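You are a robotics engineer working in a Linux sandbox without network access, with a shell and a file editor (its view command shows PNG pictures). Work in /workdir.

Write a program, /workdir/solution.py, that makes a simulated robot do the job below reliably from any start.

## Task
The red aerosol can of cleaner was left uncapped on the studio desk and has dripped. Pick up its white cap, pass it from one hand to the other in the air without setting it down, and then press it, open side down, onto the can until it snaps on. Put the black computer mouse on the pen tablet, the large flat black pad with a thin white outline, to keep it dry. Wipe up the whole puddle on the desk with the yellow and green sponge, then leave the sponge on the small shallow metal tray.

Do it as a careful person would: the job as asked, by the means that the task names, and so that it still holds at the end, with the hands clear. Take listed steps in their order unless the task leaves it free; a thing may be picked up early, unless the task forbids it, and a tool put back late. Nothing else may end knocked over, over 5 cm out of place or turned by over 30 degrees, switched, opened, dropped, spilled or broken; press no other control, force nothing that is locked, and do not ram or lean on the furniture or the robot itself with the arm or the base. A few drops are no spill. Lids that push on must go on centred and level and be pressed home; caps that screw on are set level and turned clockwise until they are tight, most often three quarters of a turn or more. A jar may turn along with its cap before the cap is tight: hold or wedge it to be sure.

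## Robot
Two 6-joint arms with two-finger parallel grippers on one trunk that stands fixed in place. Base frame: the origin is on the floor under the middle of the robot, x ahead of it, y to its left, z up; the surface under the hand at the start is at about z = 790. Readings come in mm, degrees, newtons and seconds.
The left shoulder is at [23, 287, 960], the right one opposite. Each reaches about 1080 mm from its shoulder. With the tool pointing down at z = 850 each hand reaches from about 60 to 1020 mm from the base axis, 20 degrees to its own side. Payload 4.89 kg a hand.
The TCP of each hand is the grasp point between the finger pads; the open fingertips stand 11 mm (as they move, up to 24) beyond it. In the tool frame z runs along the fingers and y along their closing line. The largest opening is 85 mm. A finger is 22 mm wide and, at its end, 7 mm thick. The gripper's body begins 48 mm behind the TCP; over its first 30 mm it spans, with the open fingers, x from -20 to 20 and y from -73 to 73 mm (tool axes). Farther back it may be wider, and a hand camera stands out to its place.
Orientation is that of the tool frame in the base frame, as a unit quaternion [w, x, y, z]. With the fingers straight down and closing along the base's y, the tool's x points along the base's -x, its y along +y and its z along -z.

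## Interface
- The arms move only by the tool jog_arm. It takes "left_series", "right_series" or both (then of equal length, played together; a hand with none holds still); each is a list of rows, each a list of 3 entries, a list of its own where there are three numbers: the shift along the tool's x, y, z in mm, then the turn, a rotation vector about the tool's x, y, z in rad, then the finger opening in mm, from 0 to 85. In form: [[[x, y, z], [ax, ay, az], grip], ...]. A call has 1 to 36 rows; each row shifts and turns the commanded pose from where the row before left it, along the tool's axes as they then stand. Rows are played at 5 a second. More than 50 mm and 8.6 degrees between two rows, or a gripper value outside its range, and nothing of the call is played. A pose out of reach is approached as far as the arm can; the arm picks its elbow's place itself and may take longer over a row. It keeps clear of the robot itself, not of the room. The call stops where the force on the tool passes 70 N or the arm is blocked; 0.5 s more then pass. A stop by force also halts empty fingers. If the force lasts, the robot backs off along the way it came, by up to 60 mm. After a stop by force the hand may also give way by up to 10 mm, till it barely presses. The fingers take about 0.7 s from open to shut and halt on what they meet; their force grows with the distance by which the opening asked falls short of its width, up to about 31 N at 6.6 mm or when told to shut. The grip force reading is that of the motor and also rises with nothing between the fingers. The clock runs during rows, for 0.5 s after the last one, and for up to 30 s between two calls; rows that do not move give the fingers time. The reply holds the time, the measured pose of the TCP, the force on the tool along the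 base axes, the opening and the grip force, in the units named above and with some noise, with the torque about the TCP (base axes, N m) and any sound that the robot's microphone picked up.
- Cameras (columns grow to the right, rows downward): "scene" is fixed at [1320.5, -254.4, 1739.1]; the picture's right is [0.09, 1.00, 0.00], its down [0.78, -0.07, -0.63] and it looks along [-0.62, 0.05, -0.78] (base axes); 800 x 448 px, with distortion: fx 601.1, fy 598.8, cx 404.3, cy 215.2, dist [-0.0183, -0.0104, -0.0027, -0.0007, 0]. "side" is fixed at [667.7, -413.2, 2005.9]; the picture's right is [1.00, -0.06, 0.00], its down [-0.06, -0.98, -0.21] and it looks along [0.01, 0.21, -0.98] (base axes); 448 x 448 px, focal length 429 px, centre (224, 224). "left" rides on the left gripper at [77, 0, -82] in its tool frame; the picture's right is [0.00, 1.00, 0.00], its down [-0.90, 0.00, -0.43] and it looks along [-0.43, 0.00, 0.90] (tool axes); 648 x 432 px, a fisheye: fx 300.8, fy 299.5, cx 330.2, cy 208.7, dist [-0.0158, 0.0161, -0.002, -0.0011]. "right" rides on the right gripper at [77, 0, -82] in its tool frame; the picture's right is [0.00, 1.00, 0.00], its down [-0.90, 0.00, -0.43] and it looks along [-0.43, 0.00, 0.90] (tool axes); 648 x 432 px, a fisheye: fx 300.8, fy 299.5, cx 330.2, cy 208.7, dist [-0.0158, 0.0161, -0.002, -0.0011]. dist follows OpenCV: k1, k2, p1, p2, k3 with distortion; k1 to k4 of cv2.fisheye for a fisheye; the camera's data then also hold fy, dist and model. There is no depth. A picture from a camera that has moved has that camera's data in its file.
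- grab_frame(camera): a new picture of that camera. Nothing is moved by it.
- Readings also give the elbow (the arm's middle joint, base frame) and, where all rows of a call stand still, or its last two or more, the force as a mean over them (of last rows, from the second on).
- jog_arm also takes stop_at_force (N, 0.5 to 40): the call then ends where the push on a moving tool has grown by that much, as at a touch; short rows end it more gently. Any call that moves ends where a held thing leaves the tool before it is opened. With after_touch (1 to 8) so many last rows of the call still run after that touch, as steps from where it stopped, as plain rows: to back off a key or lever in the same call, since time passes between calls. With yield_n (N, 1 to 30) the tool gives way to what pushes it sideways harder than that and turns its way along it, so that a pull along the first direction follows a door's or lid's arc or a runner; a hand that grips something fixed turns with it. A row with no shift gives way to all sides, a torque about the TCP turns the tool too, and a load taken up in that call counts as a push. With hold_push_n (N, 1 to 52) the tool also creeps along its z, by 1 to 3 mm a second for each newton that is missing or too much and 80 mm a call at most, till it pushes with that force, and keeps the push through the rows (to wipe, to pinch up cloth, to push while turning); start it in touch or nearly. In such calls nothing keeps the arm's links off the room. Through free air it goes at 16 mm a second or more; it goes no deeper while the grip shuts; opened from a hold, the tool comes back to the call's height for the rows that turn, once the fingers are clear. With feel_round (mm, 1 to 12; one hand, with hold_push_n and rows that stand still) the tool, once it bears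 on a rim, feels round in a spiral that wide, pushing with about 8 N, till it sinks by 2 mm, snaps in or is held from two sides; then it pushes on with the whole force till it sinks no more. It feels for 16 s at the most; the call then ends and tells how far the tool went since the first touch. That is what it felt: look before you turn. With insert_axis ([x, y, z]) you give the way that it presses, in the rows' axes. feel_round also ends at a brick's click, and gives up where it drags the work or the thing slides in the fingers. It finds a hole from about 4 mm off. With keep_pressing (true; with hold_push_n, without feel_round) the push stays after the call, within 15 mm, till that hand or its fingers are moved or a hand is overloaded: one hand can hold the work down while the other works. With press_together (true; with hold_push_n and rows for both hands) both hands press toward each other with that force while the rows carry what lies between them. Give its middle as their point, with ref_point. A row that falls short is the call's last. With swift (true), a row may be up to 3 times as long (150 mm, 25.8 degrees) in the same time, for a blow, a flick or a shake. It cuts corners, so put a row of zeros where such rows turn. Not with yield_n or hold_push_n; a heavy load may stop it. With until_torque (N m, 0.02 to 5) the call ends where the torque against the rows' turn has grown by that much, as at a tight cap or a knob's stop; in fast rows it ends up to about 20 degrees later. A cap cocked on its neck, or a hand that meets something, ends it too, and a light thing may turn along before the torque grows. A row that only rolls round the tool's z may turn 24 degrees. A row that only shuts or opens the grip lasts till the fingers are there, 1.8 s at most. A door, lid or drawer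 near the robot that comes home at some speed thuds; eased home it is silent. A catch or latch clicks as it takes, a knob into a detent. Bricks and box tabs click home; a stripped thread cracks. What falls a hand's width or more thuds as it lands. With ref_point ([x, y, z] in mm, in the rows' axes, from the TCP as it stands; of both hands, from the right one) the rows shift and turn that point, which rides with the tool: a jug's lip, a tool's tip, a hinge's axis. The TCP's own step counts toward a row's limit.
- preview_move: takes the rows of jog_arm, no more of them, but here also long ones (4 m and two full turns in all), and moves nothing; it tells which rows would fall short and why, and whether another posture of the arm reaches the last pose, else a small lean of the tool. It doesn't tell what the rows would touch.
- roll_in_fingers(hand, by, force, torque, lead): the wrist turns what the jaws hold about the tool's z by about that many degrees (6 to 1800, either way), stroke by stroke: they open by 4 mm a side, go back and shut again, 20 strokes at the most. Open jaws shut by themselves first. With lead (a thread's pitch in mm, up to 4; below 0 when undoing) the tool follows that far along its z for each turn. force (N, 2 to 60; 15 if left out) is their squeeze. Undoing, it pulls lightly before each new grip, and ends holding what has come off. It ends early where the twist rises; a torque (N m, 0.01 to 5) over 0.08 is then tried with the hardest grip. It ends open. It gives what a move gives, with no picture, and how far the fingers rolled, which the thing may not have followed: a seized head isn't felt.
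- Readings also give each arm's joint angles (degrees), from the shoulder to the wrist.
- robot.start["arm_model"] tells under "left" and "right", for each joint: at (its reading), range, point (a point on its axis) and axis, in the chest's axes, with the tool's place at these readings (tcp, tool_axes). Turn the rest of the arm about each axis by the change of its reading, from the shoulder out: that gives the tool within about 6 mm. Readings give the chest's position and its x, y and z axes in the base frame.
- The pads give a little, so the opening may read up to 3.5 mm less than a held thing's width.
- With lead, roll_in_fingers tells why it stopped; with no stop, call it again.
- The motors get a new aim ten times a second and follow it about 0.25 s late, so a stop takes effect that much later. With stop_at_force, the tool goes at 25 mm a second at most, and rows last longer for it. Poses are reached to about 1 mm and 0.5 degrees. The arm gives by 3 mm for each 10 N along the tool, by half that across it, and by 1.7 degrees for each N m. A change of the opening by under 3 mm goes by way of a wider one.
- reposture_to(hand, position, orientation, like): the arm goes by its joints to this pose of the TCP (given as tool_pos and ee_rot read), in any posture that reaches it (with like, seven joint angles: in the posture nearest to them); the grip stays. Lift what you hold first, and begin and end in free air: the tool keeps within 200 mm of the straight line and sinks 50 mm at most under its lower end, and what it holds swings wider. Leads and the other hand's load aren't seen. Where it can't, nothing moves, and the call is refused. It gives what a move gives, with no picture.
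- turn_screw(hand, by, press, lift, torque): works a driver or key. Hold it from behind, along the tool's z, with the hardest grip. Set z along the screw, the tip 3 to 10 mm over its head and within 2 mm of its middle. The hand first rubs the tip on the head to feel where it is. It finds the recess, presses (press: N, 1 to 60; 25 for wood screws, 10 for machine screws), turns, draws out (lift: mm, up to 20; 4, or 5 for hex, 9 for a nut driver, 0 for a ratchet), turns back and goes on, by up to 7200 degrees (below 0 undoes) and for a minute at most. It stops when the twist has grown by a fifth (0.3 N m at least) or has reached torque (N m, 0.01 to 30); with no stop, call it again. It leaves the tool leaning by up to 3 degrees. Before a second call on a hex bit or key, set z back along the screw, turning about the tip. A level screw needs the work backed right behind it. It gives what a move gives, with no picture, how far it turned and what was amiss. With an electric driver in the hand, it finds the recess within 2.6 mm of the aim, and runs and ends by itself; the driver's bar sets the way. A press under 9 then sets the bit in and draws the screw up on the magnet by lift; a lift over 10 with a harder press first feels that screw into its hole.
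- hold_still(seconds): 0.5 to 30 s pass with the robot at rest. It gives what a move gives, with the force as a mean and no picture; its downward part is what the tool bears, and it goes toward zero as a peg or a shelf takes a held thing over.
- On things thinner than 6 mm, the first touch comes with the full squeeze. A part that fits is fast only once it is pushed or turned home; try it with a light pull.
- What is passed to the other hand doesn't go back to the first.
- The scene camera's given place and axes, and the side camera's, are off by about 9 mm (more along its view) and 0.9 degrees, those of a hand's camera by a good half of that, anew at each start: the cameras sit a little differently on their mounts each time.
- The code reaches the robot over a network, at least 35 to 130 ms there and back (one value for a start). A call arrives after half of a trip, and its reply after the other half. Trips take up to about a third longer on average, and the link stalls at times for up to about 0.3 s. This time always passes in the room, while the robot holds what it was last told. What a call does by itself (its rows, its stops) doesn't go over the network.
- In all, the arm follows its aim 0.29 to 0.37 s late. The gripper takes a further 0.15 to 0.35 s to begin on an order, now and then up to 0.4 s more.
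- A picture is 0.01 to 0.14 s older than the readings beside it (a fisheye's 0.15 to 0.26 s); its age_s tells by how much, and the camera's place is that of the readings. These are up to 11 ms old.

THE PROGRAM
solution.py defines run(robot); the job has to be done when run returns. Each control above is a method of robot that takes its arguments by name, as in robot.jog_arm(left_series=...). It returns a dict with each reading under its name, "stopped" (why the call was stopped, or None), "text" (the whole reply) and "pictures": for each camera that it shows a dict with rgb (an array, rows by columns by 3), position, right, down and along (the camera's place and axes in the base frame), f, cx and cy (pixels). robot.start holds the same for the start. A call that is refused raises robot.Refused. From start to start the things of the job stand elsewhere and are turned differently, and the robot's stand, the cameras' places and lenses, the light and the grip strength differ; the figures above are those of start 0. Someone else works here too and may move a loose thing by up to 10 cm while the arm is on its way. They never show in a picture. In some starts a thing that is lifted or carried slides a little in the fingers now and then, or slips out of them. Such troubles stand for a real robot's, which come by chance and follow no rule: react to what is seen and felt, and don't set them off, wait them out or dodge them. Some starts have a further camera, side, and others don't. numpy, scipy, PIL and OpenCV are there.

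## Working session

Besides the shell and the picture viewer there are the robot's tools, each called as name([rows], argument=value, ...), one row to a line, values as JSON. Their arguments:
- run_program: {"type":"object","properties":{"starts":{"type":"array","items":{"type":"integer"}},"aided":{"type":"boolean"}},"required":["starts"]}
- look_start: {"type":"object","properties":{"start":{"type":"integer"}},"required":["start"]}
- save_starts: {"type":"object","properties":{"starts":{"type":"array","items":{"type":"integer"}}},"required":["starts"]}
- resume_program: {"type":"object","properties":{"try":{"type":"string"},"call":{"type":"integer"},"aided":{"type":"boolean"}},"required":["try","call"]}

Start 0 reads:
time: 0.0
left_tool_pos: [540.9, 147.2, 1166.4]
left_ee_rot: [0.0, 0.0, 1.0, 0.0]
left_force: [0.4, 1.5, -0.2]
left_torque: [-0.01, 0.03, -0.01]
left_opening: 84.8
left_gripper_force: 0.0
left_joint angles: [15.5, 6.1, 0.0, 80.1, 86.2, 90.0, 15.5]
left_elbow: [98.2, 400.5, 1383.1]
right_tool_pos: [611.3, -312.4, 1129.9]
right_ee_rot: [0.0, 0.0, 1.0, 0.0]
right_force: [0.5, 0.1, 0.2]
right_torque: [0.01, 0.01, 0.0]
right_opening: 85.2
right_gripper_force: 0.1
right_joint angles: [-2.8, 7.3, 0.0, 84.2, 91.5, 90.0, -2.7]
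right_elbow: [115.5, -413.6, 1381.1]
chest position: [0.0, -0.0, 960.1]
chest axes: [[1.0, -0.0002, 0.0], [0.0002, 1.0, 0.0], [0.0, 0.0, 1.0]]
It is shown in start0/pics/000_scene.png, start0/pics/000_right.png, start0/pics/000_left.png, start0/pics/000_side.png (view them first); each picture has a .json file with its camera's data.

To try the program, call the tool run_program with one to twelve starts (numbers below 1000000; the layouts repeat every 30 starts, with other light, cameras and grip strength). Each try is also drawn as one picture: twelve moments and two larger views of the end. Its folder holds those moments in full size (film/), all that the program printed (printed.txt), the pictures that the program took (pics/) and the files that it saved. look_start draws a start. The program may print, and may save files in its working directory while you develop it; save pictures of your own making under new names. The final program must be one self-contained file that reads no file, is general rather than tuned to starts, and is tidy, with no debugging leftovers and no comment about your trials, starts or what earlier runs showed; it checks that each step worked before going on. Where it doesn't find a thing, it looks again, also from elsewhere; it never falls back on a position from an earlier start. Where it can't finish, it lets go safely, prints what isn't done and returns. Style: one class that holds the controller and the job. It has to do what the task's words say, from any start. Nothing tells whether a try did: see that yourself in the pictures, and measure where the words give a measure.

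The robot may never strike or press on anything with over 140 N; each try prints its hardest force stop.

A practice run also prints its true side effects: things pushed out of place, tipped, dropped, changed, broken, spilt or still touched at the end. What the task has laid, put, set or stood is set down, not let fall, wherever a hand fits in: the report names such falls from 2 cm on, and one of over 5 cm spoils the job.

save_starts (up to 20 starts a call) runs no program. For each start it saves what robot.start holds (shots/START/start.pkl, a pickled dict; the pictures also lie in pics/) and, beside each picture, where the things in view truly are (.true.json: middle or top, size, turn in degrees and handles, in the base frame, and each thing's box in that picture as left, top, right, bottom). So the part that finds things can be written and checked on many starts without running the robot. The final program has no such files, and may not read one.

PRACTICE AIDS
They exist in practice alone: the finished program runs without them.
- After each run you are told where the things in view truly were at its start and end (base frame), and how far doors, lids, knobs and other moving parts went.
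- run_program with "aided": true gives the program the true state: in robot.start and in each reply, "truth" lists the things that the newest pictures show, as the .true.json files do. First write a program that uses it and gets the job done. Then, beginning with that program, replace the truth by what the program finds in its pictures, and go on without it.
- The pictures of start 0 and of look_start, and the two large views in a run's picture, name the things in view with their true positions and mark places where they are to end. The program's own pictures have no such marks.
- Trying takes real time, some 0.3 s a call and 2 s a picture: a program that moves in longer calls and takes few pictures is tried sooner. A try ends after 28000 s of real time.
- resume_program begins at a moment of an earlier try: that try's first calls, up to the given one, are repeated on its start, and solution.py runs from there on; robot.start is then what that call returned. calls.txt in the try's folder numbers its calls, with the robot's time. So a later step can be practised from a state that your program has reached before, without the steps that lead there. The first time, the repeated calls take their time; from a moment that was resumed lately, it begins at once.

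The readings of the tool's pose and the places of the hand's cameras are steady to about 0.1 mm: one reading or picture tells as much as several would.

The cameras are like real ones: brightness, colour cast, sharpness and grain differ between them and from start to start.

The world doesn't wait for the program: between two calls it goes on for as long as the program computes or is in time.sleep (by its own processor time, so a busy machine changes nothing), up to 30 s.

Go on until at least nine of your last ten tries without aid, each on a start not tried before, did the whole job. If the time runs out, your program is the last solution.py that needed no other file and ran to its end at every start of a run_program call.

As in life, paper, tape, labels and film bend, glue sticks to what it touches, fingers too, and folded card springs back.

```bash
cd /workdir; ls -laR . | head -60; nproc; free -g; python3 -c "import cv2, numpy, scipy; print(cv2.__version__, numpy.__version__, scipy.__version__)"; pip list 2>/dev/null | head -60
```

```text
.:
total 16
drwxr-xr-x  4 agent agent 4096 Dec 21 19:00 .
drwxr-xr-x 22 root  root  4096 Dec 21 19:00 ..
drwxr-xr-x  2 agent agent 4096 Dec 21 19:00 pics
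drwxr-xr-x  3 agent agent 4096 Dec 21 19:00 start0

./pics:
total 8
drwxr-xr-x 2 agent agent 4096 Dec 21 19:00 .
drwxr-xr-x 4 agent agent 4096 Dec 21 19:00 ..

./start0:
total 12
drwxr-xr-x 3 agent agent 4096 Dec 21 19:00 .
drwxr-xr-x 4 agent agent 4096 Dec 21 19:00 ..
drwxr-xr-x 2 agent agent 4096 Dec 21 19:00 pics

./start0/pics:
total 1556
drwxr-xr-x 2 agent agent   4096 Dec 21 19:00 .
drwxr-xr-x 3 agent agent   4096 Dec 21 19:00 ..
-rw-r--r-- 1 agent agent    272 Jan  1  1970 000_left.json
-rw-r--r-- 1 agent agent 407418 Jan  1  1970 000_left.png
-rw-r--r-- 1 agent agent    273 Jan  1  1970 000_right.json
-rw-r--r-- 1 agent agent 389407 Jan  1  1970 000_right.png
-rw-r--r-- 1 agent agent    278 Jan  1  1970 000_scene.json
-rw-r--r-- 1 agent agent 472715 Jan  1  1970 000_scene.png
-rw-r--r-- 1 agent agent    195 Jan  1  1970 000_side.json
-rw-r--r-- 1 agent agent 290129 Jan  1  1970 000_side.png
2
               total        used        free      shared  buff/cache   available
Mem:               3           0           3           0           0           3
Swap:              0           0           0
4.12.0 2.3.5 1.16.1
```

View /workdir/start0/pics/000_scene.png

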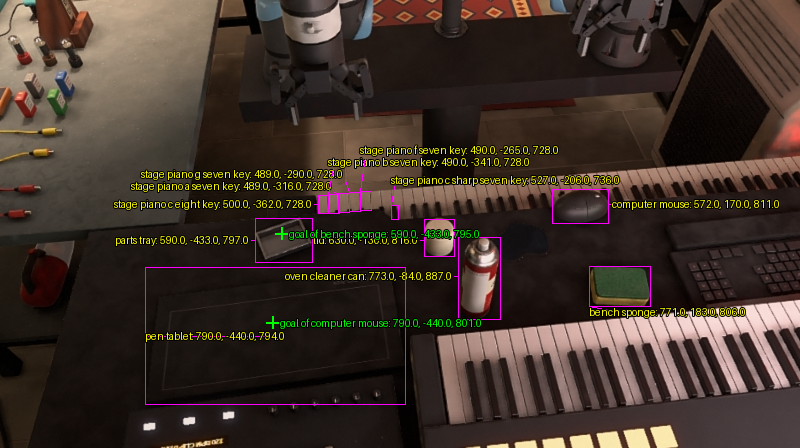

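View /workdir/start0/pics/000_right.png

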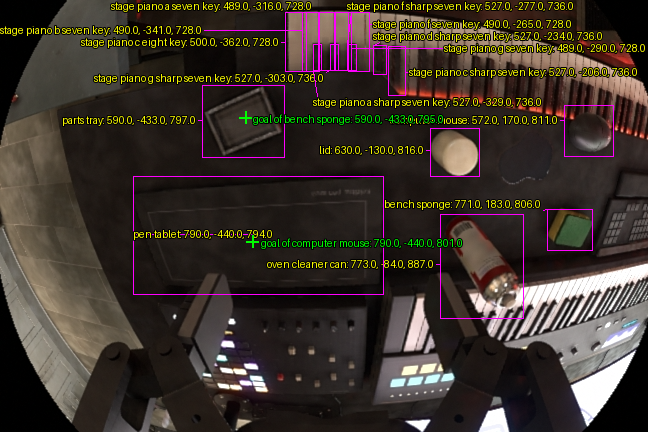

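View /workdir/start0/pics/000_left.png

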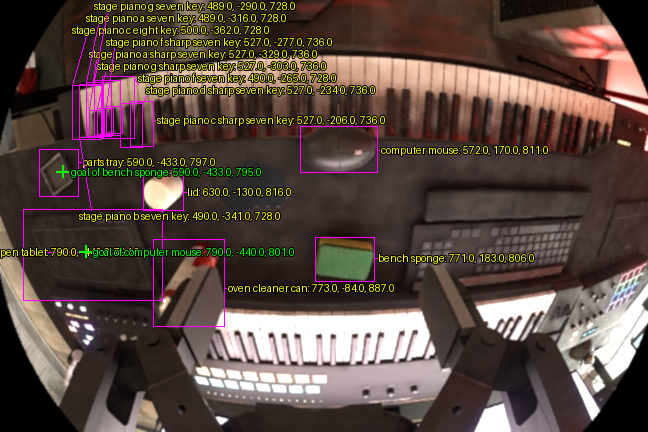

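View /workdir/start0/pics/000_side.png

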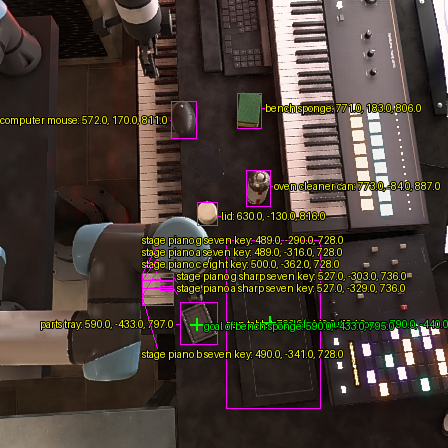

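save_starts(starts=[0,1,2,3,4,5,6,7,8,9,10,11,12,13,14,15,16,17,18,19])

```text
shots/0: start.pkl, pics/000_scene.true.json, pics/000_right.true.json, pics/000_left.true.json, pics/000_side.true.json
shots/1: start.pkl, pics/000_scene.true.json, pics/000_right.true.json, pics/000_left.true.json, pics/000_side.true.json
shots/2: start.pkl, pics/000_scene.true.json, pics/000_right.true.json, pics/000_left.true.json, pics/000_side.true.json
shots/3: start.pkl, pics/000_scene.true.json, pics/000_right.true.json, pics/000_left.true.json, pics/000_side.true.json
shots/4: start.pkl, pics/000_scene.true.json, pics/000_right.true.json, pics/000_left.true.json, pics/000_side.true.json
shots/5: start.pkl, pics/000_scene.true.json, pics/000_right.true.json, pics/000_left.true.json, pics/000_side.true.json
shots/6: start.pkl, pics/000_scene.true.json, pics/000_right.true.json, pics/000_left.true.json, pics/000_side.true.json
shots/7: start.pkl, pics/000_scene.true.json, pics/000_right.true.json, pics/000_left.true.json, pics/000_side.true.json
shots/8: start.pkl, pics/000_scene.true.json, pics/000_right.true.json, pics/000_left.true.json, pics/000_side.true.json
shots/9: start.pkl, pics/000_scene.true.json, pics/000_right.true.json, pics/000_left.true.json, pics/000_side.true.json
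shots/10: start.pkl, pics/000_scene.true.json, pics/000_right.true.json, pics/000_left.true.json, pics/000_side.true.json
shots/11: start.pkl, pics/000_scene.true.json, pics/000_right.true.json, pics/000_left.true.json, pics/000_side.true.json
shots/12: start.pkl, pics/000_scene.true.json, pics/000_right.true.json, pics/000_left.true.json, pics/000_side.true.json
shots/13: start.pkl, pics/000_scene.true.json, pics/000_right.true.json, pics/000_left.true.json, pics/000_side.true.json
shots/14: start.pkl, pics/000_scene.true.json, pics/000_right.true.json, pics/000_left.true.json, pics/000_side.true.json
shots/15: start.pkl, pics/000_scene.true.json, pics/000_right.true.json, pics/000_left.true.json, pics/000_side.true.json
shots/16: start.pkl, pics/000_scene.true.json, pics/000_right.true.json, pics/000_left.true.json, pics/000_side.true.json
shots/17: start.pkl, pics/000_scene.true.json, pics/000_right.true.json, pics/000_left.true.json, pics/000_side.true.json
shots/18: start.pkl, pics/000_scene.true.json, pics/000_right.true.json, pics/000_left.true.json, pics/000_side.true.json
shots/19: start.pkl, pics/000_scene.true.json, pics/000_right.true.json, pics/000_left.true.json, pics/000_side.true.json
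```

```bash
cd /workdir; cat start0/pics/*.json; ls -R shots | head -40
```

```text
{"position": [463.7, 147.7, 1248.0], "right": [-0.0007, 1.0, -0.0005], "down": [0.9028, 0.0008, 0.4301], "along": [0.4301, -0.0002, -0.9028], "f": 300.8, "cx": 330.2, "cy": 208.7, "fy": 299.5, "dist": [-0.0158, 0.0161, -0.002, -0.0011], "model": "fisheye", "age_s": 0.191}{"position": [535.0, -312.0, 1210.4], "right": [-0.0005, 1.0, -0.0003], "down": [0.9031, 0.0004, 0.4294], "along": [0.4294, -0.0001, -0.9031], "f": 300.8, "cx": 330.2, "cy": 208.7, "fy": 299.5, "dist": [-0.0158, 0.0161, -0.002, -0.0011], "model": "fisheye", "age_s": 0.187}{"position": [1320.5, -254.4, 1739.1], "right": [0.0876, 0.9962, 0.0], "down": [0.7764, -0.0683, -0.6266], "along": [-0.6242, 0.0549, -0.7794], "f": 601.1, "cx": 404.3, "cy": 215.2, "fy": 598.8, "dist": [-0.0183, -0.0104, -0.0027, -0.0007, 0], "model": "radial", "age_s": 0.036}{"position": [667.7, -413.2, 2005.9], "right": [0.998, -0.0628, 0.0], "down": [-0.0614, -0.9761, -0.2086], "along": [0.0131, 0.2082, -0.978], "f": 429.0, "cx": 224.0, "cy": 224.0, "age_s": 0.086}shots:
0
1
10
11
12
13
14
15
16
17
18
19
2
3
4
5
6
7
8
9

shots/0:
pics
start.pkl

shots/0/pics:
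000_left.json
000_left.png
000_left.true.json
000_right.json
000_right.png
000_right.true.json
000_scene.json
000_scene.png
000_scene.true.json
000_side.json
000_side.png
000_side.true.json
```

```bash
cd /workdir; cat shots/0/pics/000_scene.true.json | python3 -m json.tool | tr -d ' \n' | head -c 5000; echo; python3 -c "
import pickle
s=pickle.load(open('shots/0/start.pkl','rb'))
for k,v in s.items():
    if k=='pictures':
        for c,p in v.items(): print(c,{a:(b if a!='rgb' else b.shape) for a,b in p.items()})
    else: print(k,':',v)
"
```

```text
{"time_s":0.0,"things":[{"name":"lid","centre":[630.0,-130.0,816.0],"size":[57.0,57.0,52.0],"yaw":-90.0,"tilt":0,"foot_top_z":[790.0,842.0],"box":[424,219,454,256]},{"name":"ovencleanercan","centre":[773.0,-84.0,887.0],"size":[57.0,57.0,195.0],"yaw":-177.0,"tilt":0,"foot_top_z":[790.0,985.0],"box":[458,237,500,319]},{"name":"computermouse","centre":[572.0,170.0,811.0],"size":[74.0,118.0,42.0],"yaw":3.0,"tilt":0,"foot_top_z":[790.0,832.0],"box":[552,189,608,223]},{"name":"pentablet","centre":[790.0,-440.0,794.0],"size":[430.0,205.0,8.0],"yaw":-87.0,"tilt":0,"foot_top_z":[790.0,798.0],"box":[145,267,405,404]},{"name":"benchsponge","centre":[771.0,183.0,806.0],"corners":[[808.0,222.0,793.0],[749.0,232.0,807.0],[734.0,144.0,819.0],[793.0,134.0,793.0]],"top_z":822.0,"box":[589,266,650,306]},{"name":"partstray","centre":[590.0,-433.0,797.0],"size":[94.0,70.0,14.0],"yaw":-71.0,"tilt":0,"foot_top_z":[790.0,804.0],"box":[255,218,312,262]},{"name":"stagepianogsharpsevenkey","centre":[527.0,-303.0,736.0],"handles":[[494.0,-303.0,745.0]],"moves":"turns","axis":[0.0,-1.0,0.0],"pivot":[625.0,-303.0,728.0],"now":-0.0,"shut_open":[0.0,3.0]},{"name":"stagepianoasharpsevenkey","centre":[527.0,-329.0,736.0],"handles":[[494.0,-329.0,745.0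]],"moves":"turns","axis":[0.0,-1.0,0.0],"pivot":[625.0,-329.0,728.0],"now":-0.0,"shut_open":[0.0,3.0]},{"name":"stagepianofsharpsevenkey","centre":[527.0,-277.0,736.0],"handles":[[494.0,-277.0,745.0]],"moves":"turns","axis":[0.0,-1.0,0.0],"pivot":[625.0,-277.0,728.0],"now":-0.0,"shut_open":[0.0,3.0]},{"name":"stagepianodsharpsevenkey","centre":[527.0,-234.0,736.0],"handles":[[494.0,-234.0,745.0]],"moves":"turns","axis":[0.0,-1.0,0.0],"pivot":[625.0,-234.0,728.0],"now":-0.0,"shut_open":[0.0,3.0]},{"name":"stagepianocsharpsevenkey","centre":[527.0,-206.0,736.0],"handles":[[494.0,-206.0,745.0]],"moves":"turns","axis":[0.0,-1.0,0.0],"pivot":[625.0,-207.0,728.0],"now":-0.0,"shut_open":[0.0,3.0],"box":[391,205,398,219]},{"name":"stagepianoceightkey","centre":[500.0,-362.0,728.0],"handles":[[445.0,-362.0,734.0]],"moves":"turns","axis":[0.0,-1.0,0.0],"pivot":[625.0,-362.0,728.0],"now":-0.0,"shut_open":[0.0,3.0],"box":[318,195,328,213]},{"name":"stagepianoasevenkey","centre":[489.0,-316.0,728.0],"handles":[[445.0,-315.0,734.0]],"moves":"turns","axis":[0.0,-1.0,0.0],"pivot":[625.0,-315.0,728.0],"now":-0.0,"shut_open":[0.0,3.0],"box":[338,193,349,212]},{"name":"stagepianogsevenkey","centre":[489.0,-290.0,728.0],"handles":[[445.0,-291.0,734.0]],"moves":"turns","axis":[0.0,-1.0,0.0],"pivot":[625.0,-291.0,728.0],"now":-0.0,"shut_open":[0.0,3.0],"box":[349,192,360,211]},{"name":"stagepianobsevenkey","centre":[490.0,-341.0,728.0],"handles":[[445.0,-338.0,734.0]],"moves":"turns","axis":[0.0,-1.0,0.0],"pivot":[625.0,-338.0,728.0],"now":-0.0,"shut_open":[0.0,3.0],"box":[328,194,339,213]},{"name":"stagepianofsevenkey","centre":[490.0,-265.0,728.0],"handles":[[445.0,-268.0,734.0]],"moves":"turns","axis":[0.0,-1.0,0.0],"pivot":[625.0,-268.0,728.0],"now":-0.0,"shut_open":[0.0,3.0],"box":[360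,191,371,210]}]}
stopped : None
text : time: 0.0
left_tool_pos: [540.9, 147.2, 1166.4]
left_ee_rot: [0.0, 0.0, 1.0, 0.0]
left_force: [0.4, 1.5, -0.2]
left_torque: [-0.01, 0.03, -0.01]
left_opening: 84.8
left_gripper_force: 0.0
left_joint angles: [15.5, 6.1, 0.0, 80.1, 86.2, 90.0, 15.5]
left_elbow: [98.2, 400.5, 1383.1]
right_tool_pos: [611.3, -312.4, 1129.9]
right_ee_rot: [0.0, 0.0, 1.0, 0.0]
right_force: [0.5, 0.1, 0.2]
right_torque: [0.01, 0.01, 0.0]
right_opening: 85.2
right_gripper_force: 0.1
right_joint angles: [-2.8, 7.3, 0.0, 84.2, 91.5, 90.0, -2.7]
right_elbow: [115.5, -413.6, 1381.1]
chest position: [0.0, -0.0, 960.1]
chest axes: [[1.0, -0.0002, 0.0], [0.0002, 1.0, 0.0], [0.0, 0.0, 1.0]]
time : 0.0
left_tool_pos : [540.9, 147.2, 1166.4]
left_ee_rot : [0.0, 0.0, 1.0, 0.0]
left_force : [0.4, 1.5, -0.2]
left_torque : [-0.01, 0.03, -0.01]
left_opening : 84.8
left_gripper_force : 0.0
left_joint angles : [15.5, 6.1, 0.0, 80.1, 86.2, 90.0, 15.5]
left_elbow : [98.2, 400.5, 1383.1]
right_tool_pos : [611.3, -312.4, 1129.9]
right_ee_rot : [0.0, 0.0, 1.0, 0.0]
right_force : [0.5, 0.1, 0.2]
right_torque : [0.01, 0.01, 0.0]
right_opening : 85.2
right_gripper_force : 0.1
right_joint angles : [-2.8, 7.3, 0.0, 84.2, 91.5, 90.0, -2.7]
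right_elbow : [115.5, -413.6, 1381.1]
chest position : [0.0, -0.0, 960.1]
chest axes : [[1.0, -0.0002, 0.0], [0.0002, 1.0, 0.0], [0.0, 0.0, 1.0]]
scene {'position': array([1320.5, -254.4, 1739.1]), 'right': array([0.0876, 0.9962, 0.    ]), 'down': array([ 0.7764, -0.0683, -0.6266]), 'along': array([-0.6242,  0.0549, -0.7794]), 'f': 601.1, 'cx': 404.3, 'cy': 215.2, 'fy': 598.8, 'dist': array([-0.0183, -0.0104, -0.0027, -0.0007,  0.    ]), 'model': 'radial', 'age_s': 0.036, 'rgb': (448, 800, 3)}
right {'position': array([ 535. , -312. , 1210.4]), 'right': array([-5.e-04,  1.e+00, -3.e-04]), 'down': array([9.031e-01, 4.000e-04, 4.294e-01]), 'along': array([ 4.294e-01, -1.000e-04, -9.031e-01]), 'f': 300.8, 'cx': 330.2, 'cy': 208.7, 'fy': 299.5, 'dist': array([-0.0158,  0.0161, -0.002 , -0.0011]), 'model': 'fisheye', 'age_s': 0.187, 'rgb': (432, 648, 3)}
left {'position': array([ 463.7,  147.7, 1248. ]), 'right': array([-7.e-04,  1.e+00, -5.e-04]), 'down': array([9.028e-01, 8.000e-04, 4.301e-01]), 'along': array([ 4.301e-01, -2.000e-04, -9.028e-01]), 'f': 300.8, 'cx': 330.2, 'cy': 208.7, 'fy': 299.5, 'dist': array([-0.0158,  0.0161, -0.002 , -0.0011]), 'model': 'fisheye', 'age_s': 0.191, 'rgb': (432, 648, 3)}
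side {'position': array([ 667.7, -413.2, 2005.9]), 'right': array([ 0.998 , -0.0628,  0.    ]), 'down': array([-0.0614, -0.9761, -0.2086]), 'along': array([ 0.0131,  0.2082, -0.978 ]), 'f': 429.0, 'cx': 224.0, 'cy': 224.0, 'age_s': 0.086, 'rgb': (448, 448, 3)}
arm_model : {'left': {'at': [15.51, 6.08, 0.0, 80.1, 86.19, 89.99, 15.51], 'range': [[-170.0, 170.0], [-95.0, 112.0], [0.0, 0.0], [2.0, 164.0], [-66.0, 273.0], [-170.0, 170.0], [-175.0, 175.0]], 'point': [[60.0, 420.0, 0.0], [23.1, 287.0, 0.0], [23.1, 287.0, 0.0], [101.5, 401.2, 422.6], [478.4, 296.6, 448.7], [444.4, 174.2, 448.7], [540.8, 147.5, 348.8]], 'axis': [[0.0, 0.0, -1.0], [0.2674, 0.9636, 0.0], [0.0, 0.0, 0.0], [0.2674, 0.9636, 0.0], [-0.2674, -0.9636, 0.0], [0.9636, -0.2674, 0.0003], [-0.0002, 0.0003, 1.0]], 'slides': [False, False, False, False, False, False, False], 'tcp': [540.8, 147.4, 206.7], 'tool_axes': [[-1.0, 0.0, -0.0002], [0.0, 1.0, -0.0003], [0.0002, -0.0003, -1.0]]}, 'right': {'at': [-2.75, 7.27, 0.0, 84.19, 91.45, 90.0, -2.74], 'range': [[-170.0, 170.0], [-95.0, 112.0], [0.0, 0.0], [2.0, 164.0], [-66.0, 273.0], [-170.0, 170.0], [-175.0, 175.0]], 'point': [[60.0, -420.0, 0.0], [66.6, -282.2, 0.0], [66.6, -282.2, 0.0], [114.0, -415.6, 421.6], [505.5, -434.4, 411.6], [511.6, -307.6, 411.6], [611.4, -312.4, 311.6]], 'axis': [[0.0, 0.0, 1.0], [0.048, 0.9988, 0.0], [0.0, 0.0, 0.0], [0.048, 0.9988, 0.0], [-0.048, -0.9988, 0.0], [-0.9988, 0.048, 0.0001], [-0.0001, -0.0001, -1.0]], 'slides': [False, False, False, False, False, False, False], 'tcp': [611.4, -312.4, 169.6], 'tool_axes': [[-1.0, 0.0002, 0.0001], [0.0002, 1.0, -0.0001], [-0.0001, -0.0001, -1.0]]}}
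```

save_starts(starts=[20,21,22,23,24,25,26,27,28,29,30,31,32,33,34,35,36,37,38,39])

```text
shots/20: start.pkl, pics/000_scene.true.json, pics/000_right.true.json, pics/000_left.true.json, pics/000_side.true.json
shots/21: start.pkl, pics/000_scene.true.json, pics/000_right.true.json, pics/000_left.true.json, pics/000_side.true.json
shots/22: start.pkl, pics/000_scene.true.json, pics/000_right.true.json, pics/000_left.true.json, pics/000_side.true.json
shots/23: start.pkl, pics/000_scene.true.json, pics/000_right.true.json, pics/000_left.true.json, pics/000_side.true.json
shots/24: start.pkl, pics/000_scene.true.json, pics/000_right.true.json, pics/000_left.true.json, pics/000_side.true.json
shots/25: start.pkl, pics/000_scene.true.json, pics/000_right.true.json, pics/000_left.true.json, pics/000_side.true.json
shots/26: start.pkl, pics/000_scene.true.json, pics/000_right.true.json, pics/000_left.true.json, pics/000_side.true.json
shots/27: start.pkl, pics/000_scene.true.json, pics/000_right.true.json, pics/000_left.true.json, pics/000_side.true.json
shots/28: start.pkl, pics/000_scene.true.json, pics/000_right.true.json, pics/000_left.true.json, pics/000_side.true.json
shots/29: start.pkl, pics/000_scene.true.json, pics/000_right.true.json, pics/000_left.true.json, pics/000_side.true.json
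shots/30: start.pkl, pics/000_scene.true.json, pics/000_right.true.json, pics/000_left.true.json, pics/000_side.true.json
shots/31: start.pkl, pics/000_scene.true.json, pics/000_right.true.json, pics/000_left.true.json, pics/000_side.true.json
shots/32: start.pkl, pics/000_scene.true.json, pics/000_right.true.json, pics/000_left.true.json, pics/000_side.true.json
shots/33: start.pkl, pics/000_scene.true.json, pics/000_right.true.json, pics/000_left.true.json, pics/000_side.true.json
shots/34: start.pkl, pics/000_scene.true.json, pics/000_right.true.json, pics/000_left.true.json, pics/000_side.true.json
shots/35: start.pkl, pics/000_scene.true.json, pics/000_right.true.json, pics/000_left.true.json, pics/000_side.true.json
shots/36: start.pkl, pics/000_scene.true.json, pics/000_right.true.json, pics/000_left.true.json, pics/000_side.true.json
shots/37: start.pkl, pics/000_scene.true.json, pics/000_right.true.json, pics/000_left.true.json, pics/000_side.true.json
shots/38: start.pkl, pics/000_scene.true.json, pics/000_right.true.json, pics/000_left.true.json, pics/000_side.true.json
shots/39: start.pkl, pics/000_scene.true.json, pics/000_right.true.json, pics/000_left.true.json, pics/000_side.true.json
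```

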